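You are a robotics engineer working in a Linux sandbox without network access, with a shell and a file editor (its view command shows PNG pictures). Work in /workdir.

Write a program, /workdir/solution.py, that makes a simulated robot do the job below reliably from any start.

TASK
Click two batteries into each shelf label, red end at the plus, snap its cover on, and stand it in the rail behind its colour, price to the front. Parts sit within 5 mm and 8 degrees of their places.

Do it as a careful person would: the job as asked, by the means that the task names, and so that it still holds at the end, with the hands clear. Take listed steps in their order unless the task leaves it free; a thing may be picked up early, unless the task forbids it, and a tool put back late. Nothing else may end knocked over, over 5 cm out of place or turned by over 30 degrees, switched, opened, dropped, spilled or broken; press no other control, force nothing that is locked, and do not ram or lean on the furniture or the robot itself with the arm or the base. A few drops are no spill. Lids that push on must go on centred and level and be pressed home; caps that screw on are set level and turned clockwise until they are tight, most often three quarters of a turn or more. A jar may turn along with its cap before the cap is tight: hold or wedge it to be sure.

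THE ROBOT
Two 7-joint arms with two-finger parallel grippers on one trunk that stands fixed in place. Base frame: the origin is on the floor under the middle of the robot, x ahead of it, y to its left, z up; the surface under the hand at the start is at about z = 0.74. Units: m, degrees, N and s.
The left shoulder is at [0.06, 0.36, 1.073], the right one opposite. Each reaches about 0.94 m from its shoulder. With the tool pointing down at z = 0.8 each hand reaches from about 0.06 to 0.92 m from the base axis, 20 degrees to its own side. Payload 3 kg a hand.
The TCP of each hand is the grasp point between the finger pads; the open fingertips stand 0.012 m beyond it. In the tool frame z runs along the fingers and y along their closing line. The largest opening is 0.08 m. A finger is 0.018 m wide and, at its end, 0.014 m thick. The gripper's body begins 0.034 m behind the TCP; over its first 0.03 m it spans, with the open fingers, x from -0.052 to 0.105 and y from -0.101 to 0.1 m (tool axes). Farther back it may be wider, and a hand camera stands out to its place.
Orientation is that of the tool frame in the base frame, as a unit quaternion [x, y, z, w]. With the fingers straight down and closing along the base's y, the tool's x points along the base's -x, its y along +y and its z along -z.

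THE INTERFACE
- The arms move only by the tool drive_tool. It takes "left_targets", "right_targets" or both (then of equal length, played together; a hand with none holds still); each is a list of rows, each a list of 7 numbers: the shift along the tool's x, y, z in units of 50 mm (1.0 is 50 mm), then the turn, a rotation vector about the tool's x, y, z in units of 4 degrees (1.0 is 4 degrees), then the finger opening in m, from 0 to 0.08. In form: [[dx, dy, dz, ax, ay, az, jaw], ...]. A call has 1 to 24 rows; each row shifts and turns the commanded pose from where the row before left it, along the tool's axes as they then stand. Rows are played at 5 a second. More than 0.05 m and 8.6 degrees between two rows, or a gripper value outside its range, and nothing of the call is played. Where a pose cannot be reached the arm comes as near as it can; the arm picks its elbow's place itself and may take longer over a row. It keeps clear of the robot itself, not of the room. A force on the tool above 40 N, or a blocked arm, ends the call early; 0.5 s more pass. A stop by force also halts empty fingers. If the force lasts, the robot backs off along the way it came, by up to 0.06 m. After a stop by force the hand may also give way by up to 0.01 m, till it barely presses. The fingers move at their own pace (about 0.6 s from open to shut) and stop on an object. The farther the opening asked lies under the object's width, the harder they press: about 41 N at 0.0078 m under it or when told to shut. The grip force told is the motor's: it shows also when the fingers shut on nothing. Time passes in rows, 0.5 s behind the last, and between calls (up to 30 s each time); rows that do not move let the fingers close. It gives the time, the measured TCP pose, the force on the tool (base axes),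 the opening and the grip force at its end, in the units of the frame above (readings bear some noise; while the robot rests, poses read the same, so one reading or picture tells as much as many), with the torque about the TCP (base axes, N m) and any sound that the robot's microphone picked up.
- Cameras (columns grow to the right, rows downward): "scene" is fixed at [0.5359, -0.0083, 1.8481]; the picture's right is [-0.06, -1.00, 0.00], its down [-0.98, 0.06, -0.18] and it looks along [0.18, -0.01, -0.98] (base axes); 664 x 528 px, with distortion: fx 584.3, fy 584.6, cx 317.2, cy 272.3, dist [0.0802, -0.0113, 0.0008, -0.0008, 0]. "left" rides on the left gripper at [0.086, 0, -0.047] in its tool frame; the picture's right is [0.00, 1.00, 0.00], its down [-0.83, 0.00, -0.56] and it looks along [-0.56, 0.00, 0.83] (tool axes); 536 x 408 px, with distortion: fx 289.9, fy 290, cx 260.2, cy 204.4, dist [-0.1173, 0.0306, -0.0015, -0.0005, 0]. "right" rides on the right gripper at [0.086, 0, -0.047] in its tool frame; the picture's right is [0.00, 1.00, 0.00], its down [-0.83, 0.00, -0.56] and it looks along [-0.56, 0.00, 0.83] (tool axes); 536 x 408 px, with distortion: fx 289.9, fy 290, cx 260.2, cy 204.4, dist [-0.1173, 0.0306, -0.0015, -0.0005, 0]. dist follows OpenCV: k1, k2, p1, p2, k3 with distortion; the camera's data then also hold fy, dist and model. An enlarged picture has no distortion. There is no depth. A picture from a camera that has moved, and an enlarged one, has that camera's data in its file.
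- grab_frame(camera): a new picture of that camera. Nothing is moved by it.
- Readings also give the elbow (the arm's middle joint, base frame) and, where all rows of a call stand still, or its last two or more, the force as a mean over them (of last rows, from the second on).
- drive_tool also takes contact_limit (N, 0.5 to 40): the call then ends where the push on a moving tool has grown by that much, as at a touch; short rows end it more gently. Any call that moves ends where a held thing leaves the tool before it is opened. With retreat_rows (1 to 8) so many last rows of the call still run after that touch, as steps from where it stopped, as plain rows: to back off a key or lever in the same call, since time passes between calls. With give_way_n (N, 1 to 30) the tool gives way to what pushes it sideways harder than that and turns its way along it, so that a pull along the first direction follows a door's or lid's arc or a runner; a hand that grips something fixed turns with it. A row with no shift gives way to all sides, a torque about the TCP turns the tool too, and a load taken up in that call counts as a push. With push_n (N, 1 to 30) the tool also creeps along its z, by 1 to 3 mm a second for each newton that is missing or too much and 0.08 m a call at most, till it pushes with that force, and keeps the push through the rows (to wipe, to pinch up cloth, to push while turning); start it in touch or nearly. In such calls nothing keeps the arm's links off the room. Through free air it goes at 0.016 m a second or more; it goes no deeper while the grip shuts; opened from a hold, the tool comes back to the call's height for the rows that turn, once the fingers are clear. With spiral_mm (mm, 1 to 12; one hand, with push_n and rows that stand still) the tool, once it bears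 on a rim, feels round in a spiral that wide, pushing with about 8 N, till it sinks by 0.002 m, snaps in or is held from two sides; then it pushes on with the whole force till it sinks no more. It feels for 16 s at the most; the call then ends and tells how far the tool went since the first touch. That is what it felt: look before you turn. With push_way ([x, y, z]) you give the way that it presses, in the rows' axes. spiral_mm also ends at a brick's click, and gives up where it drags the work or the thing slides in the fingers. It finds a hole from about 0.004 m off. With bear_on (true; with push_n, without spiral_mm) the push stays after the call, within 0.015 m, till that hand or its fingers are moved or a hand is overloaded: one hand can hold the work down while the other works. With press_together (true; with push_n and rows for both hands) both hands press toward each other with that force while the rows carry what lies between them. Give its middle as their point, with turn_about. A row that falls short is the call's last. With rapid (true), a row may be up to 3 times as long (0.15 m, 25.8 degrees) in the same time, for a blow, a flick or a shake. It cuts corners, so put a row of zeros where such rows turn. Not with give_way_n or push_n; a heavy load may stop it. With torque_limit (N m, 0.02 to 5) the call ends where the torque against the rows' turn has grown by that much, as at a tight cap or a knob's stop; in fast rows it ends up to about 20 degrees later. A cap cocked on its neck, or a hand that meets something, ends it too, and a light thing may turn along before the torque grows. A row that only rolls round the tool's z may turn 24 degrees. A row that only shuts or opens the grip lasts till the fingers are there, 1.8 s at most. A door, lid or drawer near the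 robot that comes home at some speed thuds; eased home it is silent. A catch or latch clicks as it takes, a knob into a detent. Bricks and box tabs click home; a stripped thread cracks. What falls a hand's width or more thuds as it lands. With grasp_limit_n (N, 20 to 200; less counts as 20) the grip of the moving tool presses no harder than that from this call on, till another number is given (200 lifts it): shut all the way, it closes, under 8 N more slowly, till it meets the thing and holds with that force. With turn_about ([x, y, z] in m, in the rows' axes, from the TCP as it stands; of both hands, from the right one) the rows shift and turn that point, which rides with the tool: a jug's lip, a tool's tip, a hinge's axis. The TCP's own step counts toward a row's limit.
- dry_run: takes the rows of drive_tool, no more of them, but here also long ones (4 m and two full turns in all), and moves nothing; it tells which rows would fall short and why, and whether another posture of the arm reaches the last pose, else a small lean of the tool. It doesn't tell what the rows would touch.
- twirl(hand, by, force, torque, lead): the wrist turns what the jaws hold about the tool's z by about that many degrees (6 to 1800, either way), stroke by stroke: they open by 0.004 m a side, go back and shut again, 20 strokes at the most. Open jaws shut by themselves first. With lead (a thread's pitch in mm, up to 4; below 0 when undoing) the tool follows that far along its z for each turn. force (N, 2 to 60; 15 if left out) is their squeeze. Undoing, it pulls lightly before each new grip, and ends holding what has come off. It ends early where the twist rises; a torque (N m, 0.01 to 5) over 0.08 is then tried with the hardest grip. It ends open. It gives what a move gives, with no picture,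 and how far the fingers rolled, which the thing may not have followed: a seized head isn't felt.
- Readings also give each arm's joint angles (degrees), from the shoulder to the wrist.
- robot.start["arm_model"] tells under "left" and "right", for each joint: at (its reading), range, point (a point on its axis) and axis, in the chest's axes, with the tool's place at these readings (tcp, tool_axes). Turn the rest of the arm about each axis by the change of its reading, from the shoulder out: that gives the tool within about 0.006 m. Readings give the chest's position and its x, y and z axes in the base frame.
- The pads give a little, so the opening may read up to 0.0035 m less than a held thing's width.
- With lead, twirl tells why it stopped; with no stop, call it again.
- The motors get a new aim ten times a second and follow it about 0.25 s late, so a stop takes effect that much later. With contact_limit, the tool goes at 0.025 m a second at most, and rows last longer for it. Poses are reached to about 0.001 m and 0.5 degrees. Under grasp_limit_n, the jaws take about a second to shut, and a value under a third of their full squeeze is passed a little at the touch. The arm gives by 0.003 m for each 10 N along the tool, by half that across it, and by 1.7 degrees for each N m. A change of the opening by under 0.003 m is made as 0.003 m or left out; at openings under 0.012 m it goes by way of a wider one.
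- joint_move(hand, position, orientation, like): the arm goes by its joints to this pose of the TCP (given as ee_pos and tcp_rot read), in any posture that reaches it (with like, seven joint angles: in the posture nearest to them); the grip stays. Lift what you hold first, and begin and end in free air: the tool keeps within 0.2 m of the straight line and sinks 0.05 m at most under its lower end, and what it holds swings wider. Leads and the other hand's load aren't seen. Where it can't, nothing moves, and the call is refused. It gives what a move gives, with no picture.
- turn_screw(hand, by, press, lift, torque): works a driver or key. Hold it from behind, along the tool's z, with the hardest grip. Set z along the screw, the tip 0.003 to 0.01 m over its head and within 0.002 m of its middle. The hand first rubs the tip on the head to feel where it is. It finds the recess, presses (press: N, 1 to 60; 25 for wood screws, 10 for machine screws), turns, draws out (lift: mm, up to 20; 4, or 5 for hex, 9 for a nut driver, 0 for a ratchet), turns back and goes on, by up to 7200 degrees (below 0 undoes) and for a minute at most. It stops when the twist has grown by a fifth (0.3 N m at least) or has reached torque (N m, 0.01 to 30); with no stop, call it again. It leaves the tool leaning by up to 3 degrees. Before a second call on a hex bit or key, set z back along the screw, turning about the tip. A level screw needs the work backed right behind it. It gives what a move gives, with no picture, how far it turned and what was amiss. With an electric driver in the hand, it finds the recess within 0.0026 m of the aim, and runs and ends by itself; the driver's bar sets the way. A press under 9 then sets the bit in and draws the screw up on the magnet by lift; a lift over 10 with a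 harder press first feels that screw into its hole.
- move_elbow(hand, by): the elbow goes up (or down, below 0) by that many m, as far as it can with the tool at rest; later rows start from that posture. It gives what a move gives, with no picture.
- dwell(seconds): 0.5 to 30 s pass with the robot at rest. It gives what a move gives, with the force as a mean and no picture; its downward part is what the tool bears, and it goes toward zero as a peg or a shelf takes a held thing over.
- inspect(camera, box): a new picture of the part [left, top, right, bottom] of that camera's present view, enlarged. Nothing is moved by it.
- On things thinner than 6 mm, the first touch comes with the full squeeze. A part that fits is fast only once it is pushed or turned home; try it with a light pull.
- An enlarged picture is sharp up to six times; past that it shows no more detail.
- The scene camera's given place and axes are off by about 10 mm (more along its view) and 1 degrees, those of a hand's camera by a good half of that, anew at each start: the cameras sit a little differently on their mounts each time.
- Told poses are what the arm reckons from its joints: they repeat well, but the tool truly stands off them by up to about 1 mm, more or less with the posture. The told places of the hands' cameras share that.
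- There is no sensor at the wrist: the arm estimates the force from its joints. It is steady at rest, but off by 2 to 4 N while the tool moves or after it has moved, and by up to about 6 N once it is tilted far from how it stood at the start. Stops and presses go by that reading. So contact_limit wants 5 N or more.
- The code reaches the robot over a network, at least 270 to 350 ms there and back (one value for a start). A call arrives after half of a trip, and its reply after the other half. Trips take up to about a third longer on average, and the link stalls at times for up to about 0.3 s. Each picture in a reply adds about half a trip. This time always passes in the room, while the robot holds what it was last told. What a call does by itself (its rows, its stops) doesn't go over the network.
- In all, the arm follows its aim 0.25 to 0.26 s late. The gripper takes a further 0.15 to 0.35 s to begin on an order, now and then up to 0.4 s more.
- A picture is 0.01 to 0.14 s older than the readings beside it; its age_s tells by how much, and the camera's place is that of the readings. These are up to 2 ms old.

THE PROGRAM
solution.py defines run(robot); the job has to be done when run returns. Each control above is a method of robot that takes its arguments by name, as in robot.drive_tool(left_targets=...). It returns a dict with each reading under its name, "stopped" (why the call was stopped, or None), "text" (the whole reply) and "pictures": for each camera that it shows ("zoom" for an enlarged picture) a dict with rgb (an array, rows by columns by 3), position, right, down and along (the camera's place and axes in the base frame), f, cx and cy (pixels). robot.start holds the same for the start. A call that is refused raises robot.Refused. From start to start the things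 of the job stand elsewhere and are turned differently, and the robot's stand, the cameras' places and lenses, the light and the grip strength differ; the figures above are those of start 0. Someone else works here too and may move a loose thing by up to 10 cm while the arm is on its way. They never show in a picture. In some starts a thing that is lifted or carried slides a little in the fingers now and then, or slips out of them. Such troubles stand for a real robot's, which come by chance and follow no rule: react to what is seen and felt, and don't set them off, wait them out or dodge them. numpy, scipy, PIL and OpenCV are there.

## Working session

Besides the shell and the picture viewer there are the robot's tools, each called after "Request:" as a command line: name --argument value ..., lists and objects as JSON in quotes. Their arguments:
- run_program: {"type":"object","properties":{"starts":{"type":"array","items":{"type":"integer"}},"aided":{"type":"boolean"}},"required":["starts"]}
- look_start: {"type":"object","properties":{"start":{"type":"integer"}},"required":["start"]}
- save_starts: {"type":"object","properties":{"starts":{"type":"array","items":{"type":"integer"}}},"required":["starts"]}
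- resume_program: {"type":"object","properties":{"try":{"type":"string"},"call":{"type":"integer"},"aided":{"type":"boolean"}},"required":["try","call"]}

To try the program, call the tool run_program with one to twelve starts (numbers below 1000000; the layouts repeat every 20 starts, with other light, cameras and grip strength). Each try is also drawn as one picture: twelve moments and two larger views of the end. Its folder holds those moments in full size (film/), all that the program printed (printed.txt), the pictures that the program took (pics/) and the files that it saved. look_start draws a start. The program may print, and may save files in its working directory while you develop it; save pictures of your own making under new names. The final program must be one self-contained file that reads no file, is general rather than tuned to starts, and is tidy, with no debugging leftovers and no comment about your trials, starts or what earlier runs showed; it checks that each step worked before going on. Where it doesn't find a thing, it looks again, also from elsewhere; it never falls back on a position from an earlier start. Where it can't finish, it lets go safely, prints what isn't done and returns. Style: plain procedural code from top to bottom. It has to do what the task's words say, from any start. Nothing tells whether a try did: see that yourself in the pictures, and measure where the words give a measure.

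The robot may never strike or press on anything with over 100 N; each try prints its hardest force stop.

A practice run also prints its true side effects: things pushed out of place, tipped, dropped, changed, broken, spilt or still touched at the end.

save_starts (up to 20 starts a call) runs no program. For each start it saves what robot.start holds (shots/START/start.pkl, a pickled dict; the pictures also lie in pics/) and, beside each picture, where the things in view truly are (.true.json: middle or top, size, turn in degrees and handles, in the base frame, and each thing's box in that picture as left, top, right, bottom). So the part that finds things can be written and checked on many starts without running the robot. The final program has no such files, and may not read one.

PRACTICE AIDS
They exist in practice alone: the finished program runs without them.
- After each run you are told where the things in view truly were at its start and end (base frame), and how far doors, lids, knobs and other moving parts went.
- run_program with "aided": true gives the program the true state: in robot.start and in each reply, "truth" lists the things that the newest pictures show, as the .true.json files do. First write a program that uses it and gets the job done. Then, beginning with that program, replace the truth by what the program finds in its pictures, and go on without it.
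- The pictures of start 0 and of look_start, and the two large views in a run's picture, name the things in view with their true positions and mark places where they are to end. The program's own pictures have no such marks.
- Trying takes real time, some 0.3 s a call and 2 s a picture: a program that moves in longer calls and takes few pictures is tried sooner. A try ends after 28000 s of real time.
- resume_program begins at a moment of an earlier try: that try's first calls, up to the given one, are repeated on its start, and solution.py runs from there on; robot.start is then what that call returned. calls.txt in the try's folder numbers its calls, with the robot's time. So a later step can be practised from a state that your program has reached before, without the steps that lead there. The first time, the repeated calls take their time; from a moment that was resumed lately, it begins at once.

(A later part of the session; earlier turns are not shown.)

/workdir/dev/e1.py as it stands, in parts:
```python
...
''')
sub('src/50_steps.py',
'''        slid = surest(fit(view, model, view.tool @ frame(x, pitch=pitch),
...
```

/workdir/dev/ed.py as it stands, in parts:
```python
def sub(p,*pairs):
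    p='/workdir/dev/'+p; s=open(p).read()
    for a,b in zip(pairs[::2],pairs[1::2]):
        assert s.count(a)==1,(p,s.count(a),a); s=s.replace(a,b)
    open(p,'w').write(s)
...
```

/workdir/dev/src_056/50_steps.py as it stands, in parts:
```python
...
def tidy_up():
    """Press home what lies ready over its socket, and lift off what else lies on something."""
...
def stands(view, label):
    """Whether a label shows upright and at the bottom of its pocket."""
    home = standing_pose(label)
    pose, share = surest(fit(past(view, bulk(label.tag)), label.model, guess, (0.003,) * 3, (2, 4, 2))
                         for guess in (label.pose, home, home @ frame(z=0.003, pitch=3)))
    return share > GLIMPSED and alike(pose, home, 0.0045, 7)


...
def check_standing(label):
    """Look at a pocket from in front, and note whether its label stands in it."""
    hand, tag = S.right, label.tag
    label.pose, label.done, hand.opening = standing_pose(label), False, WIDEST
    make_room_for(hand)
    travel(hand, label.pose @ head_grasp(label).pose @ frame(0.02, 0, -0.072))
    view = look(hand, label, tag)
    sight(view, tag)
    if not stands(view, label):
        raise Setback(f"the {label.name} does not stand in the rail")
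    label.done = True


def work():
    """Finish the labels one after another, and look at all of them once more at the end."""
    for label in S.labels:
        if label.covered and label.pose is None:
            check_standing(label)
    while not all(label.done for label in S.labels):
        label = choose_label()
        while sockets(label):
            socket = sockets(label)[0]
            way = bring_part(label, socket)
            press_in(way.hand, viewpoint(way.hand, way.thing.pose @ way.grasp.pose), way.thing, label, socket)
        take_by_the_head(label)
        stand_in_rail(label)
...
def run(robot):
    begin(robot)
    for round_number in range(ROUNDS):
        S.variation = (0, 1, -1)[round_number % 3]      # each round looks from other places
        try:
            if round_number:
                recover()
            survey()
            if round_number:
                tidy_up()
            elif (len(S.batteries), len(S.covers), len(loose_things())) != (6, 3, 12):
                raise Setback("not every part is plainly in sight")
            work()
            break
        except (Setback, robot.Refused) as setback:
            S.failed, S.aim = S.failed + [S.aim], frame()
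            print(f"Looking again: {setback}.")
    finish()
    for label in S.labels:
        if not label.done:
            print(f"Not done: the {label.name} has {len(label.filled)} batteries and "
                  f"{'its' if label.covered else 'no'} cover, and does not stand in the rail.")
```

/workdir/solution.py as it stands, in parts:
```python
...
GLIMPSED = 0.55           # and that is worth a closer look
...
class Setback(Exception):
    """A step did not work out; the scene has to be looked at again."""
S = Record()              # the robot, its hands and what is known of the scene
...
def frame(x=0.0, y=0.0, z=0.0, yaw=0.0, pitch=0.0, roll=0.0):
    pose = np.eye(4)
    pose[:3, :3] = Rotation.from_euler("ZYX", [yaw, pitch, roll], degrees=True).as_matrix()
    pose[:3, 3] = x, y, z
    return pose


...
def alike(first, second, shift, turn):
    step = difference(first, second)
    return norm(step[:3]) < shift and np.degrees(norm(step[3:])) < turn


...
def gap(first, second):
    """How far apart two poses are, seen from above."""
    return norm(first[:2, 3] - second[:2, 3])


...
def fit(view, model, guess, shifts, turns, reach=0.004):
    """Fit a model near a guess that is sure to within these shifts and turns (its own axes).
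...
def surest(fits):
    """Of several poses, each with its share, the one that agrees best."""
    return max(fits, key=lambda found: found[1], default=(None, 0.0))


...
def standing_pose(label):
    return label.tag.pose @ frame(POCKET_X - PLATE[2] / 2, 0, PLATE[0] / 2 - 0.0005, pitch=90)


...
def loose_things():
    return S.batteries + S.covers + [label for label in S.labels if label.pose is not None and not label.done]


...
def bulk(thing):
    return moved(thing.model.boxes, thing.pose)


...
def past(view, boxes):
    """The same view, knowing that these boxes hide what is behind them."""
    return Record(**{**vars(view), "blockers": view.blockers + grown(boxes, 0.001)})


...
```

```bash
cd /workdir; grep "^      pink label" runs/059_start1040/log.txt | tail -n +2 | awk '{print $3,$4,$5}' | tr '\n' ';'; echo; grep -h " stands " runs/04[89]_*/log.txt runs/05[459]_*/log.txt | sed 's/.*rel \[//; s/\] \[/ /; s/\]//' | python3 -c "
import sys,numpy as np
a=np.array([[float(x) for x in l.split()] for l in sys.stdin]); np.set_printoptions(precision=2,suppress=True)
print(len(a),'mean',a.mean(0),'about the leaning pose',np.percentile(np.linalg.norm(a[:,:3]-(0,0,2),axis=1),(50,90,98,100)))"
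cd dev; PYTHONPATH=. python3 - <<'E'
from ed import *
sub('src/50_steps.py',
'''    """Whether a label shows upright and at the bottom of its pocket."""
    home = standing_pose(label)
    pose, share = surest(fit(past(view, bulk(label.tag)), label.model, guess, (0.003,) * 3, (2, 4, 2))
                         for guess in (label.pose, home, home @ frame(z=0.003, pitch=3)))
    return share > GLIMPSED and alike(pose, home, 0.0045, 7)
''',
'''    """Whether a label shows at the bottom of its pocket, where it leans back a little once it is let go."""
    leaning = standing_pose(label) @ frame(z=0.002, pitch=3)
    pose, share = surest(fit(past(view, bulk(label.tag)), label.model, guess, (0.003,) * 3, (2, 4, 2))
                         for guess in (label.pose, standing_pose(label), leaning))
    return share > GLIMPSED and alike(pose, leaning, 0.005, 7)
''',
'''    label.done = True


''',
'''    label.done = True


def check_pockets():
    """From above, a label that stands in its pocket may seem to lie next to it; look from in front."""
    for label in S.labels:
        seen = label.pose
        if label.covered and label in loose_things() and gap(seen, standing_pose(label)) < 0.08:
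            try:
                check_standing(label)
            except Setback:
                label.pose = seen


''',
'''            if round_number:
                tidy_up()
''',
'''            if round_number:
                check_pockets()
                tidy_up()
''')
E
cd /workdir; sh dev/build.sh; python3 - <<'E'
s=open('/workdir/solution.py').read()
a="    label.done = True\n"
assert s.count(a)==1
s=s.replace(a,"    label.n = getattr(label,'n',0)+1\n    if label.n in (1,3): raise Setback('forced alarm '+label.name)\n"+a)
open('/workdir/solution.py','w').write(s)
E
python3 -m py_compile solution.py
```

```text
[860.5 -4. 767.8;[865. -33.5 780.9;[825.8 -6.5 798.5;[826.6 -6.9 794.6;[827.5 -6.8 800.1;[825.7 -6.8 798.1;[825.8 -6.2 794.2;[826.3 -6.4 798.1;[826.2 -6.7 795.1;[ 868.2 -6.3;[ 826.1 -7.5;[826.3 -6.6 794.2;[824.9 -5.8 795.8;[826.7 -5.8 798.;[ 895.9 8.;[827.4 -6.4 798.3;[826.2 -6.7 794.9;[824.6 -6.4 789.3;[826.9 -6. 798.;
179 mean [-0.23 -0.09  2.13  0.02  3.54 -0.08  0.86] about the leaning pose [0.83 1.47 2.08 2.87]
1733 solution.py
```

```bash
cd /workdir; ls; ls dev; md5sum solution.py dev/final_056.py; diff -r dev/src dev/src_056; cat dev/build.sh
```

```text
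__pycache__
dev
m1.png
m2.png
pics
runs
shots
solution.py
start0
tab.py
base.py
build.sh
c13.npy
cmp.py
col.py
cov.pkl
e1.py
ed.py
exp_head.py
exp_slip.py
final_056.py
g1.py
g2.py
g3.py
g4.py
geo.py
hooks.py
kin.py
last.sh
lg.sh
lib.py
lib2.py
mont.py
mount13.npy
o27.npy
pass.pkl
reg.py
res.py
rows.pkl
rows63.pkl
sol_012.py
sol_021.py
src
src_019
src_021
src_030
src_033
src_039
src_041
src_047
src_050
src_054
src_056
t1.py
t10.py
t11.py
t12.py
t13.py
t14.py
t15.py
t16.py
t17.py
t18.py
t19.py
t2.py
t20.py
t21.py
t22.py
t23.py
t24.py
t25.py
t26.py
t27.py
t28.py
t29.py
t3.py
t30.py
t31.py
t32.py
t33.py
t34.py
t35.py
t36.py
t37.py
t38.py
t39.py
t4.py
t40.py
t41.py
t42.py
t43.py
t44.py
t45.py
t46.py
t47.py
t48.py
t49.py
t5.py
t50.py
t51.py
t52.py
t53.py
t54.py
t55.py
t56.py
t57.py
t58.py
t59.py
t6.py
t60.py
t61.py
t62.py
t63.py
t64.py
t65.py
t66.py
t67.py
t68.py
t7.py
t8.py
t9.py
a72bb8727ec6007f9493f9bafbe1a8b6  solution.py
ba4071cce6c00bc8892f0ad7cd2fb2e6  dev/final_056.py
diff -r dev/src/50_steps.py dev/src_056/50_steps.py
403,404c403,404
<     """Whether a label shows at the bottom of its pocket, where it leans back a little once it is let go."""
<     leaning = standing_pose(label) @ frame(z=0.002, pitch=3)
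---
>     """Whether a label shows upright and at the bottom of its pocket."""
>     home = standing_pose(label)
406,407c406,407
<                          for guess in (label.pose, standing_pose(label), leaning))
<     return share > GLIMPSED and alike(pose, leaning, 0.005, 7)
---
>                          for guess in (label.pose, home, home @ frame(z=0.003, pitch=3)))
>     return share > GLIMPSED and alike(pose, home, 0.0045, 7)
446,456d445
< def check_pockets():
<     """From above, a label that stands in its pocket may seem to lie next to it; look from in front."""
<     for label in S.labels:
<         seen = label.pose
<         if label.covered and label in loose_things() and gap(seen, standing_pose(label)) < 0.08:
<             try:
<                 check_standing(label)
<             except Setback:
<                 label.pose = seen
< 
< 
512d500
<                 check_pockets()
#!/bin/sh
cd /workdir
if [ "$1" = final ]; then cat dev/src/*.py > solution.py; else cat dev/src/*.py dev/hooks.py > solution.py; echo "INJECT = dict(${1})" >> solution.py; fi
python3 -m py_compile solution.py && wc -l solution.py
```

```bash
cd /workdir; cat dev/src/50_steps.py; cat dev/src/*.py dev/hooks.py | diff - solution.py
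```

```text
# ------------------------------------------------------------------ handling

def fit_for(hand, pose, opening, others):
    """How well a hand can work at a pose, by reach and room, up to 1; below 0 it cannot."""
    body = moved(finger_boxes(min(opening, WIDEST)) + palm_boxes(), pose)
    ground = [box(*S.board, (0, S.board_top - 0.001)), level_with(-BOARD_THICKNESS - 0.001)]
    return min(1.0, ease(hand, pose), clearance(body, others) / 0.005, clearance(body, ground) / 0.003)


def best_way(things, seats, hands, grasps=None):
    """The hand and grasp that best take one of these things to one of these seats."""
    best = Record(score=-np.inf, margin=-np.inf)
    for thing in things:
        others = obstacles(thing)
        for hand, grasp in product(hands, sorted(grasps or thing.grasps, key=lambda each: each.cost)):
            goal = thing.pose @ grasp.pose
            cost = grasp.cost + norm(goal[:3, 3] - hand.shoulder) + gap(thing.pose, seats[0])
            cost += 0.7 * sum(alike(goal, earlier, 0.004, 10) for earlier in S.failed)
            if goal[2, 2] > -0.5 or 2 - cost < best.score:
                continue
            taking = fit_for(hand, goal, grasp.width + GAPE, others)
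            for seat in seats if taking > 0 else ():
                end = seat @ grasp.pose
                placing = fit_for(hand, end, grasp.width + RELEASE, others)
                spins = [bearing(hand, pose)[1] for pose in (hand.pose, goal, end)]
                score = (taking + placing - cost - np.abs(np.diff(spins)).sum() / 3000
                         - np.degrees(norm(bearing(hand, end)[0])) / 60)
                if placing > 0 and score > best.score:
                    best = Record(score=score, margin=min(taking, placing), hand=hand, thing=thing,
                                  grasp=grasp, seat=seat)
    return best if best.margin > 0 else None


def viewpoint(hand, goal):
    """From here the camera sees what lies at a goal, past the fingers and what they hold."""
    height, ahead = (0.03, 0.035) if hand.load else (0.055, 0.025)
    return frame(z=height) @ goal @ frame(-ahead)


def pick_up(way, seats, hands, grasps=None):
    """Look at a thing closely and take it; returns the way as it then is best."""
    for _ in range(3):
        hand, thing, S.aim = way.hand, way.thing, way.thing.pose @ way.grasp.pose
        hand.opening = way.grasp.width + GAPE
        examine(hand, thing, viewpoint(hand, S.aim))
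        way = best_way([thing], seats, hands, grasps)
        if way is None:
            raise Setback(f"no hand can take the {thing.name}")
        if way.hand is hand and alike(S.aim, thing.pose @ way.grasp.pose, 0.02, 25):
            break
    else:
        raise Setback(f"the {thing.name} does not stay in one place")
    S.aim, thing.origin = thing.pose @ way.grasp.pose, thing.pose
    take(hand, thing, way.grasp, (0, 0, -1))
    if thing.kind == "battery" and nearest_rest(thing, thing.pose) is thing.rests[0] and not perched(thing):
        S.cradles += moved([box((-0.012, 0.012), (-0.009, 0.009), (-CRADLE_AXIS, -0.0065))], thing.pose)
    move(hand, frame(z=0.02) @ hand.pose, stride=0.008)
    return way


def take(hand, thing, grasp, way):
    """Come up to a thing along this way, close the fingers, and make sure that they hold it."""
    hand.opening = grasp.width + GAPE
    if feel_to(hand, thing.pose @ grasp.pose, way) > 0.002:
        raise Setback(f"the fingers met something on the way to the {thing.name}")
    grip(hand, 0.0)
    if hand.width > grasp.width + 0.002:      # the tips may have caught on what the thing lies in
        grip(hand, grasp.width + GAPE)
        move(hand, frame(*-0.002 * np.array(way)) @ hand.pose, rest=True)
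        grip(hand, 0.0)
    if not grasp.width - 0.004 < hand.width < grasp.width + 0.002:
        grip(hand, grasp.width + GAPE)
        raise Setback(f"the fingers did not close on the {thing.name}")
    hand.load, hand.hold, hand.span = thing, inv(grasp.pose), grasp.width


def outline(thing):
    """The model for a thing that is off the board."""
    return cover_model() if thing.kind == "cover" else thing.model


def check_load(hand, view):
    """Measure how the held thing sits between the fingers, and tell whether it shows there.

    A battery is seen almost end on, so only small slides of it can be measured. A cover's far edge
    is easily mistaken for one behind it, so a larger slide has to show clearly.
    """
    thing = hand.load
    model = placed(outline(thing), hand.hold)
    tilt = 0.5 if thing.kind == "cover" else 3
    pose, share = fit(view, model, view.tool, (0.003, 0.0003, 0.001), (0.3, tilt, 0.3))
    if share < SURE and thing.kind != "battery":
        slid = surest(fit(view, model, view.tool @ frame(x, 0, z, pitch=pitch),
                          (0.004, 0.001, 0.004), (3, 6, 3), 0.006)
                      for x, z, pitch in product((-0.006, 0, 0.006), (0, 0.006, 0.013), (-10, 0, 10)))
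        needed = np.clip(share + 0.3, 0.7, 0.85) if thing.kind == "cover" else max(share + 0.1, FOUND)
        pose, share = slid if slid[1] > needed else (pose, share)
    shows = share > 0.4
    if shows and (alike(pose, view.tool, 0.0015, 2) or share > agreement(view, model, view.tool) + 0.1):
        hand.hold = inv(view.tool) @ pose @ hand.hold
    thing.pose = view.tool @ hand.hold
    return shows


def let_go(hand):
    hand.load.pose = hand.pose @ hand.hold
    hand.load = None
    grip(hand, hand.span + RELEASE)


def set_down(hand, seat):
    """Lower the held thing to just over its seat, and let it go there."""
    thing, S.aim = hand.load, frame(z=0.0006) @ seat @ inv(hand.hold)
    if ease(hand, S.aim) < -0.2 or feel_to(hand, S.aim) > 0.003:
        raise Setback(f"the {thing.name} cannot be set down")
    let_go(hand)
    thing.pose = seat
    move(hand, frame(z=0.016) @ hand.pose, stride=0.006)


def press_home(hand, home, way_in):
    """Press with shut fingers towards their pose at home, harder each time, until there is a snap.

    Tells whether the part is home; one with a long way in may also have been there already.
    """
    hand.opening, S.snapped = 0.0, False
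    move(hand, raised(home, 0.06), frame(z=way_in + 0.003) @ home, rest=True)
    unloaded = hand.push
    drive(hand, [frame(z=-0.004) @ home], 0.0012)
    for _ in range(7):
        if S.snapped or hand.push - unloaded > 30:
            break
        drive(hand, [frame(z=hand.pose[2, 3] - home[2, 3] - 0.0022) @ home], 0.0012)
    left_over = hand.pose[2, 3] - home[2, 3]
    drive(hand, [frame(z=0.02) @ hand.pose], 0.008)
    return S.snapped or -0.003 < left_over < way_in - 0.0045


def pass_on(label, giver, taker, grasp):
    """One hand holds a label tipped in the air, and the other takes it from there.

    If neither camera shows the label, the pass is begun anew; the second time it is found by touch.
    """
    meeting = frame(min(label.origin[0, 3], label.tag.pose[0, 3] - 0.13),
                    np.clip(label.origin[1, 3], -0.3, 0.1), S.board_top + 0.11, yaw=90, pitch=55)
    make_room_for(giver)
    travel(giver, meeting @ inv(giver.hold))
    label.pose = giver.pose @ giver.hold
    taker.opening = WIDEST
    swing(taker, meeting @ grasp.pose @ frame(z=-0.13), elbow_out=70 if taker is S.right else 0)
    travel(taker, meeting @ grasp.pose @ frame(z=-0.06))
    view = past(look(taker, label), moved(finger_boxes(giver.width), giver.pose))
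    model = joined([label.model, patch(*DISPLAY, 0, "grey", facing=-1)])     # the shaded face shows little colour
    label.pose, share = surest(fit(view, model, label.pose @ frame(pitch=pitch), (0.005,) * 3, (3, 5, 3), 0.006)
                               for pitch in (0, -10, 10))
    if share < 0.33 and not check_load(giver, look(giver, label)) and not failures_near(meeting):
        S.aim = meeting
        raise Setback(f"the {label.name} does not show in the {giver.name} hand")
    take(taker, label, grasp, (label.pose @ grasp.pose)[:3, 2])
    giver.load = None
    grip(giver, PLATE[1] + 2 * GAPE)
    drive(giver, [giver.pose @ frame(z=-0.08)], 0.02)
    park(giver)


def back_grasp():
    """How the left hand holds a covered label."""
    return Record(pose=pointing(0.003, 0, 0.0172, 180), width=PLATE[1], cost=0.0)


def head_grasp(label, lean=None):
    """How the right hand holds a label for the rail; it leans more the farther it has to reach."""
    distance = norm(standing_pose(label)[:2, 3] - S.right.shoulder[:2])
    lean = lean or np.interp(distance, (0.72, 0.77, 0.81, 0.87), (12, 15, 22, 33))
    return Record(pose=frame(-0.029, 0, 0.005, pitch=-90) @ pointing(lean=lean), width=PLATE[1], cost=0.0)


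def recover():
    """Lift the hands, put back what they still hold, and take them out of the way."""
    for hand in S.hands:
        if hand.load:
            drive(hand, [frame(z=0.025) @ hand.pose], 0.01, rest=True)
            check_load(hand, look(hand, hand.load))
        elif not hand.parked:
            drive(hand, [hand.pose @ frame(z=-0.05)], 0.015)
    check_grips()
    if S.right.load and (S.right.load.origin @ inv(S.right.hold))[2, 2] > -0.5:
        pass_on(S.right.load, S.right, S.left, back_grasp())
    for hand in sorted(S.hands, key=lambda each: each.load is not None):
        if hand.load:
            goal = frame(z=0.001) @ hand.load.origin @ inv(hand.hold)
            travel(hand, frame(z=0.025) @ goal)
            feel_to(hand, goal)
            let_go(hand)
            move(hand, frame(z=0.016) @ hand.pose, stride=0.006)
        park(hand)


# ---------------------------------------------------------------- laying out

def for_the_rail(label, place):
    """The hand and grasp with which a covered label at this place starts for the rail."""
    return (S.right, head_grasp(label, 45)) if face_up(place) else (S.left, back_grasp())


def failures_near(place):
    return sum(gap(place, aim) < 0.035 for aim in S.failed)


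def comfort(thing, place, others):
    """How well a thing at this place suits its next step; below 0 it does not."""
    margins = [1.9 - failures_near(place)]
    if thing.kind != "label":
        margins += [clearance(moved(thing.model.boxes, place), others) / 0.025 - 0.5]
    elif thing.covered:
        hand, grasp = for_the_rail(thing, place)
        ends = [place, standing_pose(thing)] if face_up(place) else [place]
        margins += [fit_for(hand, end @ grasp.pose, grasp.width + GAPE, others) - 0.2 for end in ends]
    else:
        zone = [box((-0.060, 0.045), (-0.052, 0.052), (0.002, 0.045)),
                box((-0.125, 0.110), (-0.108, 0.108), (0.045, 0.1))]
        margins += [clearance(moved(zone, place), others) / 0.01, inside_board(place) / 0.03 - 1.7,
                    ease(S.right, place @ pointing(z=0.02))]
        margins += [ease(S.left, place @ pointing(z=0.02, spin=spin)) for spin in (90, 180, 270)]
        # With the bays pointing at the robot, a loose battery rolls along the board and not off it.
        margins += [10 * (abs(place[0, 1]) - 0.8)]
    return min(margins)


def lay_out(thing, avoided=()):
    """Lay a thing at a free place near by that suits its next step; tells whether that was possible."""
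    others = obstacles(thing)
    rest = lowest_rest(thing, thing.pose)
    yaws = (90, 60, 120) if thing.kind == "label" and rest is not FACE_UP else (180, 210, 150, 0)
    places = [(frame(x, y, S.board_top, yaw) @ rest, yaws.index(yaw))
              for x in np.arange(S.board[0, 0] + 0.06, S.board[0].mean(), 0.02)
              for y in np.arange(S.board[1].mean() - 0.22, S.board[1].mean() + 0.22, 0.02) for yaw in yaws]
    rated = [(comfort(thing, place, others), place, rank) for place, rank in places if inside_board(place) > 0.05
             and clearance(moved(thing.model.boxes, place), others + list(avoided)) > 0.01]
    rated.sort(key=lambda each: gap(each[1], thing.pose) + 0.15 * each[2] - min(each[0], 1.5))
    for place in [place for suits, place, _ in rated if suits > 0.2][:40]:
        way = best_way([thing], [place], S.hands)
        if way and way.margin > 0.15:
            way = pick_up(way, [place], S.hands)
            travel(way.hand, viewpoint(way.hand, place @ way.grasp.pose))
            check_load(way.hand, look(way.hand, thing))
            set_down(way.hand, place)
            return True
    return False


def slide_clear(thing):
    """Slide a thing that no hand can take towards free room, with the fingertips on its top."""
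    others, points, S.aim = obstacles(thing), carry(thing.pose, thing.model.edges["point"]), thing.pose

    def room(shift):
        return sum(min(0.03, clearance(moved(bulk(thing), frame(*shift * part)), others),
                       inside_board(frame(*shift * part) @ thing.pose)) for part in (0.3, 0.6, 1))

    if abs(thing.pose[2, 2]) < 0.5:       # it stands on an edge, and is laid over this way
        yaws = heading(thing.pose[:3, 2]) + np.array([0, 180])
    else:
        yaws = np.arange(0, 360, 90) + 30 * S.variation
    shift = frame(*max((0.04 * frame(yaw=yaw)[:3, 0] for yaw in yaws), key=room))
    top = points[points[:, 2] > points[:, 2].max() - 0.004]
    tips = frame(*top[:, :2].mean(axis=0), top[:, 2].max())
    ways = [(hand, tips @ pointing(spin=spin, lean=lean) @ frame(z=-FINGERTIP))
            for lean in (0, 20) for hand in S.hands for spin in range(0, 360, 30)]
    margins = [min(fit_for(hand, each, 0, others) for each in (pose, shift @ pose)) for hand, pose in ways]
    if max(margins) > 0:
        hand, pose = ways[np.argmax(margins)]
        make_room_for(hand)
        hand.opening = 0.0
        travel(hand, frame(z=0.03) @ pose)
        feel_to(hand, frame(z=0.001) @ pose)
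        drive(hand, [hand.pose], rest=True, push_n=5)
        drive(hand, [shift @ hand.pose], 0.004, push_n=5)
        move(hand, frame(z=0.02) @ hand.pose, stride=0.008)
    raise Setback(f"no hand could take the {thing.name} where it lay")


def perched(thing):
    """Whether a thing lies on another one, rather than on the board or in its cradle."""
    height = thing.pose[2, 3] - ground_at(thing.pose) - nearest_rest(thing, thing.pose)[2, 3]
    others = [each for other in known_things() if other is not thing for each in bulk(other)]
    return abs(height) > 0.001 or clearance(moved(bulk(thing), frame(z=-0.01)), others) < -0.001


# ------------------------------------------------------------------- the job

def sockets(label):
    """The places for a label's next part, each with the poses in which a part lies ready over it."""
    if len(label.filled) < 2:
        return [Record(parts=S.batteries, filled=label.filled + [bay], covered=False,
                       top=PLATE[2] + 2 * BATTERY_RADIUS, way_in=BATTERY_REST,
                       seats=[battery_seat(bay) @ frame(z=BATTERY_REST, roll=roll) for roll in (0, 12, -12)])
                for bay in (0, 1) if bay not in label.filled]
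    if not label.covered:
        return [Record(parts=S.covers, filled=label.filled, covered=True,
                       top=PLATE[2] + COVER[2], way_in=COVER_REST,
                       seats=[cover_seat() @ frame(z=COVER_REST, yaw=yaw) for yaw in (0, 180)])]
    return []


def squarely_over(pose, label, socket, play):
    """Whether a part at this pose lies over a socket, the right way round."""
    offsets = [inv(label.pose @ seat) @ pose for seat in socket.seats]
    return any(gap(offset, frame()) < play and offset[2, 3] < 0.003 and abs(heading(offset[:3, 0])) < 5
               for offset in offsets)


def bring_part(label, socket):
    """Lay one of the loose parts over a socket; returns the way it was carried."""
    if not socket.parts:
        raise Setback("a part is not in sight")
    seats = [label.pose @ seat for seat in socket.seats]
    way = best_way(socket.parts, seats, S.hands)
    if way is None and any(lay_out(part) for part in socket.parts):
        way = best_way(socket.parts, seats, S.hands)
    if way is None:
        slide_clear(socket.parts[0])
    way = pick_up(way, seats, S.hands)
    hand, seat = way.hand, inv(label.pose) @ way.seat
    travel(hand, viewpoint(hand, way.seat @ way.grasp.pose))
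    view = look(hand, way.thing, label)
    check_load(hand, view)
    sight(view, label)
    set_down(hand, label.pose @ seat)
    return way


def press_in(hand, above, part, label, socket):
    """Look from above at a part that lies over its socket, press it home, and look again."""
    S.aim = part.pose
    socket.parts.remove(part)
    label.model = joined([label.model, placed(outline(part), socket.seats[0])])
    view = examine(hand, label, above)
    seat = label.pose @ socket.seats[0]
    for depth in (0, socket.way_in):
        pose, share = fit(view, outline(part), frame(z=-depth) @ seat, (0.005, 0.005, 0.001), (0.5, 3, 5), 0.005)
        if share > 0.3 and (share < FOUND or squarely_over(pose, label, socket, 0.0025)):
            break
    else:
        raise Setback(f"the {part.name} does not lie squarely over its seat")
    S.aim = pointing(*seat[:2, 3], label.pose[2, 3] + socket.top + FINGERTIP, bearing(hand, hand.pose)[1])
    if not press_home(hand, S.aim, socket.way_in):
        raise Setback(f"the {part.name} did not snap in")
    equip(label, socket.filled, socket.covered)
    hand.opening = WIDEST
    check_parts(examine(hand, label, viewpoint(hand, S.aim)), label)


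def tidy_up():
    """Press home what lies ready over its socket, and lift off what else lies on something."""
    look_closer()
    for label in S.labels:
        for socket in sockets(label) if label.pose is not None else ():
            for part in socket.parts:
                if squarely_over(part.pose, label, socket, 0.005) and gap(part.pose, S.failed[-1]) > 0.004:
                    press_in(*overlook(part), part, label, socket)
                    return tidy_up()
    for _ in range(3):
        things = [each for each in loose_things() if perched(each) and failures_near(each.pose) < 4]
        thing = max(things, key=lambda each: bulk(each)[0][0][2, 3], default=None)
        if thing is None:
            return
        if not lay_out(thing, grown(bulk(thing), 0.02)):
            slide_clear(thing)
        survey()
        look_closer()


def choose_label():
    """The label to work on next, laid out for the work if need be."""
    labels = [label for label in S.labels if not label.done and label.pose is not None]
    if not labels:
        raise Setback("a label is not in sight")
    labels.sort(key=lambda label: (-len(label.filled) - label.covered, -label.pose[1, 3]))
    for label in labels:
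        level = abs(label.pose[2, 2]) > 0.995
        if level and comfort(label, label.pose, obstacles(label)) >= 0 or lay_out(label):
            return label
    slide_clear(labels[0])


def take_by_the_head(label):
    """Get a label into the right hand; one that lies on its face is lifted and passed by the left."""
    hand, grasp = for_the_rail(label, label.pose)
    way = best_way([label], [label.pose], [hand], [grasp])
    if way is None:
        raise Setback(f"no hand can take the {label.name}")
    pick_up(way, [label.pose], [hand], [grasp])
    S.popped = False
    if hand is S.left:
        pass_on(label, S.left, S.right, head_grasp(label))
    if S.popped:
        raise Setback(f"a part has come off the {label.name}")


def stands(view, label):
    """Whether a label shows at the bottom of its pocket, where it leans back a little once it is let go."""
    leaning = standing_pose(label) @ frame(z=0.002, pitch=3)
    pose, share = surest(fit(past(view, bulk(label.tag)), label.model, guess, (0.003,) * 3, (2, 4, 2))
                         for guess in (label.pose, standing_pose(label), leaning))
    return share > GLIMPSED and alike(pose, leaning, 0.005, 7)


def stand_in_rail(label):
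    """Bring a label over its pocket from in front, look at both, and lower it in.

    An early touch means that it bears on the rim, or that it has slid down in the fingers and is in.
    """
    hand, tag = S.right, label.tag
    goal = standing_pose(label) @ inv(hand.hold)
    travel(hand, frame(*-0.11 * tag.pose[:2, 0], 0.02) @ goal)
    travel(hand, frame(z=0.028) @ goal)
    view = look(hand, label, tag)
    check_load(hand, view)
    sight(view, tag)
    goal = frame(z=0.001) @ standing_pose(label) @ inv(hand.hold)
    if feel_to(hand, goal, distance=0.02) > 0.003 and not stands(look(hand, label, tag), label):
        note(S.robot.drive_tool(right_targets=[[0, 0, 0, 0, 0, 0, hand.opening]] * 2,
                                push_n=6, spiral_mm=3, push_way=(-hand.pose[2, :3]).tolist()))
        check_grips()
        if hand.pose[2, 3] - goal[2, 3] > 0.003:
            raise Setback(f"the {label.name} does not go into its pocket")
    let_go(hand)
    move(hand, hand.pose @ frame(z=-0.03), stride=0.008)


def check_standing(label):
    """Look at a pocket from in front, and note whether its label stands in it."""
    hand, tag = S.right, label.tag
    label.pose, label.done, hand.opening = standing_pose(label), False, WIDEST
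    make_room_for(hand)
    travel(hand, label.pose @ head_grasp(label).pose @ frame(0.02, 0, -0.072))
    view = look(hand, label, tag)
    sight(view, tag)
    if not stands(view, label):
        raise Setback(f"the {label.name} does not stand in the rail")
    label.done = True


def check_pockets():
    """From above, a label that stands in its pocket may seem to lie next to it; look from in front."""
    for label in S.labels:
        seen = label.pose
        if label.covered and label in loose_things() and gap(seen, standing_pose(label)) < 0.08:
            try:
                check_standing(label)
            except Setback:
                label.pose = seen


def work():
    """Finish the labels one after another, and look at all of them once more at the end."""
    for label in S.labels:
        if label.covered and label.pose is None:
            check_standing(label)
    while not all(label.done for label in S.labels):
        label = choose_label()
        while sockets(label):
            socket = sockets(label)[0]
            way = bring_part(label, socket)
            press_in(way.hand, viewpoint(way.hand, way.thing.pose @ way.grasp.pose), way.thing, label, socket)
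        take_by_the_head(label)
        stand_in_rail(label)
        check_standing(label)
    for label in S.labels:
        check_standing(label)


def begin(robot):
    """Set up the record of the hands and of the scene, of which nothing is known yet."""
    S.robot, S.snapped, S.popped = robot, False, False
    S.board, S.board_top, S.orders = None, TABLE_TOP + BOARD_THICKNESS, list(permutations(COLOURS))
    S.left, S.right = S.hands = [
        Record(name=name, side=side, shoulder=np.array([0.06, 0.36 * side, 1.073]), opening=WIDEST,
               load=None, parked=False, level=None, gains=None)
        for name, side in (("left", 1), ("right", -1))]
    S.labels = [new_label(colour) for colour in COLOURS]
    S.batteries, S.covers, S.cradles, S.failed, S.aim = [], [], [], [frame()], frame()
    note(robot.start)
    for hand in S.hands:
        hand.first_joints, hand.whole = hand.joints, plain_view(robot.start["pictures"][hand.name])
        hand.mount = inv(hand.pose) @ hand.whole.camera


def finish():
    """Leave the hands empty and clear; what cannot be put back is lowered to the board."""
    try:
        recover()
    except (Setback, S.robot.Refused):
        for hand in S.hands:
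            if hand.load:
                drive(hand, [frame(z=S.board_top - hand.pose[2, 3]) @ hand.pose], 0.005, contact_limit=6)
                let_go(hand)
            drive(hand, [raised(hand.pose, 0.2)], 0.015)


def run(robot):
    begin(robot)
    for round_number in range(ROUNDS):
        S.variation = (0, 1, -1)[round_number % 3]      # each round looks from other places
        try:
            if round_number:
                recover()
            survey()
            if round_number:
                check_pockets()
                tidy_up()
            elif (len(S.batteries), len(S.covers), len(loose_things())) != (6, 3, 12):
                raise Setback("not every part is plainly in sight")
            work()
            break
        except (Setback, robot.Refused) as setback:
            S.failed, S.aim = S.failed + [S.aim], frame()
            print(f"Looking again: {setback}.")
    finish()
    for label in S.labels:
        if not label.done:
            print(f"Not done: the {label.name} has {len(label.filled)} batteries and "
                  f"{'its' if label.covered else 'no'} cover, and does not stand in the rail.")
1530a1531,1532
>     label.n = getattr(label,'n',0)+1
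>     if label.n in (1,3): raise Setback('forced alarm '+label.name)
1732a1735
> INJECT = dict()
```

Request:
run_program --starts '[1040,1028,1013]' --aided true

```text
start 1040: the program ran to its end; ended at 1213 s after 552 calls; force stops 0; side effects: none; picture: runs/060_start1040/film.png
truly, at the start (base frame, m): shelf label middle [0.699, -0.201, 0.755], turned 154.0 degrees; shelf label middle [0.7, 0.026, 0.755], turned 81.0 degrees; shelf label middle [0.686, -0.1, 0.755], turned 90.0 degrees; battery middle [0.813, 0.26, 0.761], turned -90.0 degrees; battery middle [0.813, 0.16, 0.761], turned 90.0 degrees; battery cover middle [0.826, -0.377, 0.755], turned 46.0 degrees; battery middle [0.733, 0.26, 0.761], turned 90.0 degrees; battery middle [0.733, 0.16, 0.761], turned -90.0 degrees; battery cover middle [0.733, -0.46, 0.755], turned -90.0 degrees; battery middle [0.653, 0.26, 0.761], turned -90.0 degrees; battery middle [0.653, 0.16, 0.761], turned 90.0 degrees; battery cover middle [0.643, -0.36, 0.755], turned -90.0 degrees; green kit board middle [0.733, -0.1, 0.749], turned -90.0 degrees; label rail middle [0.828, -0.1, 0.761], turned -90.0 degrees
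truly, at the end (base frame, m): shelf label middle [0.833, -0.005, 0.798], turned 90.0 degrees; shelf label middle [0.833, -0.1, 0.798], turned 90.0 degrees; shelf label middle [0.833, -0.195, 0.798], turned 90.0 degrees; battery cover middle [0.841, -0.005, 0.805], turned 90.0 degrees; battery cover middle [0.841, -0.195, 0.806], turned -90.0 degrees; battery cover middle [0.841, -0.1, 0.805], turned -90.0 degrees
Looking again: forced alarm yellow label.
Looking again: forced alarm teal label.
Looking again: forced alarm pink label.
Looking again: forced alarm pink label.
Looking again: forced alarm yellow label.
Looking again: forced alarm teal label.
calls 552 looks 121 time 1212.8 cpu 378

start 1028: the program ran to its end; ended at 1285 s after 562 calls; force stops 0; side effects: none; picture: runs/060_start1028/film.png
truly, at the start (base frame, m): shelf label middle [0.487, -0.182, 0.755], turned -87.0 degrees; shelf label middle [0.505, 0.046, 0.755], turned -20.0 degrees; shelf label middle [0.486, -0.1, 0.755], turned 90.0 degrees; battery middle [0.613, 0.26, 0.761], turned -90.0 degrees; battery middle [0.613, 0.16, 0.761], turned 90.0 degrees; battery cover middle [0.605, -0.351, 0.755], turned -13.0 degrees; battery middle [0.533, 0.26, 0.761], turned 90.0 degrees; battery middle [0.533, 0.16, 0.761], turned -90.0 degrees; battery cover middle [0.523, -0.511, 0.755], turned 32.0 degrees; battery middle [0.453, 0.26, 0.761], turned -90.0 degrees; battery middle [0.453, 0.16, 0.761], turned 90.0 degrees; battery cover middle [0.443, -0.36, 0.755], turned -90.0 degrees; green kit board middle [0.533, -0.1, 0.749], turned -90.0 degrees; label rail middle [0.628, -0.1, 0.761], turned -90.0 degrees; shelf label leaflet middle [0.856, -0.01,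 0.873], turned -81.0 degrees
truly, at the end (base frame, m): shelf label middle [0.633, -0.005, 0.798], turned 90.0 degrees; shelf label middle [0.633, -0.099, 0.798], turned 90.0 degrees; shelf label middle [0.633, -0.194, 0.798], turned 90.0 degrees; battery cover middle [0.641, -0.194, 0.806], turned -90.0 degrees; battery cover middle [0.641, -0.005, 0.806], turned -90.0 degrees; battery cover middle [0.641, -0.099, 0.806], turned -90.0 degrees; green kit board middle [0.533, -0.1, 0.749], turned -90.0 degrees
Looking again: forced alarm yellow label.
Looking again: forced alarm teal label.
Looking again: forced alarm pink label.
Looking again: forced alarm pink label.
Looking again: forced alarm yellow label.
Looking again: forced alarm teal label.
Looking again: the teal label is not where it was.
calls 562 looks 127 time 1285.1 cpu 430

start 1013: the program ran to its end; ended at 1209 s after 545 calls; force stops 0; side effects: none; picture: runs/060_start1013/film.png
truly, at the start (base frame, m): shelf label middle [0.536, -0.21, 0.755], turned 90.0 degrees; shelf label middle [0.536, 0.01, 0.755], turned 90.0 degrees; shelf label middle [0.536, -0.1, 0.755], turned 90.0 degrees; battery middle [0.663, 0.26, 0.761], turned -90.0 degrees; battery middle [0.663, 0.16, 0.761], turned 90.0 degrees; battery cover middle [0.673, -0.36, 0.755], turned -90.0 degrees; battery middle [0.583, 0.26, 0.761], turned 90.0 degrees; battery middle [0.583, 0.16, 0.761], turned -90.0 degrees; battery cover middle [0.567, -0.467, 0.755], turned -173.0 degrees; battery middle [0.503, 0.26, 0.761], turned -90.0 degrees; battery middle [0.503, 0.16, 0.761], turned 90.0 degrees; battery cover middle [0.493, -0.36, 0.755], turned -90.0 degrees; green kit board middle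 [0.583, -0.1, 0.749], turned -90.0 degrees; label rail middle [0.678, -0.1, 0.761], turned -90.0 degrees
truly, at the end (base frame, m): shelf label middle [0.683, -0.005, 0.798], turned 90.0 degrees; shelf label middle [0.683, -0.099, 0.798], turned 90.0 degrees; shelf label middle [0.683, -0.195, 0.798], turned 90.0 degrees; battery cover middle [0.691, -0.005, 0.806], turned -90.0 degrees; battery cover middle [0.691, -0.195, 0.806], turned 90.0 degrees; battery cover middle [0.691, -0.099, 0.806], turned -90.0 degrees; security tag middle [0.498, -0.79, 0.75], turned -110.0 degrees; green kit board middle [0.583, -0.1, 0.749], turned -90.0 degrees
Looking again: forced alarm yellow label.
Looking again: forced alarm teal label.
Looking again: forced alarm pink label.
Looking again: forced alarm pink label.
Looking again: forced alarm yellow label.
Looking again: forced alarm teal label.
calls 545 looks 121 time 1208.4 cpu 348
```

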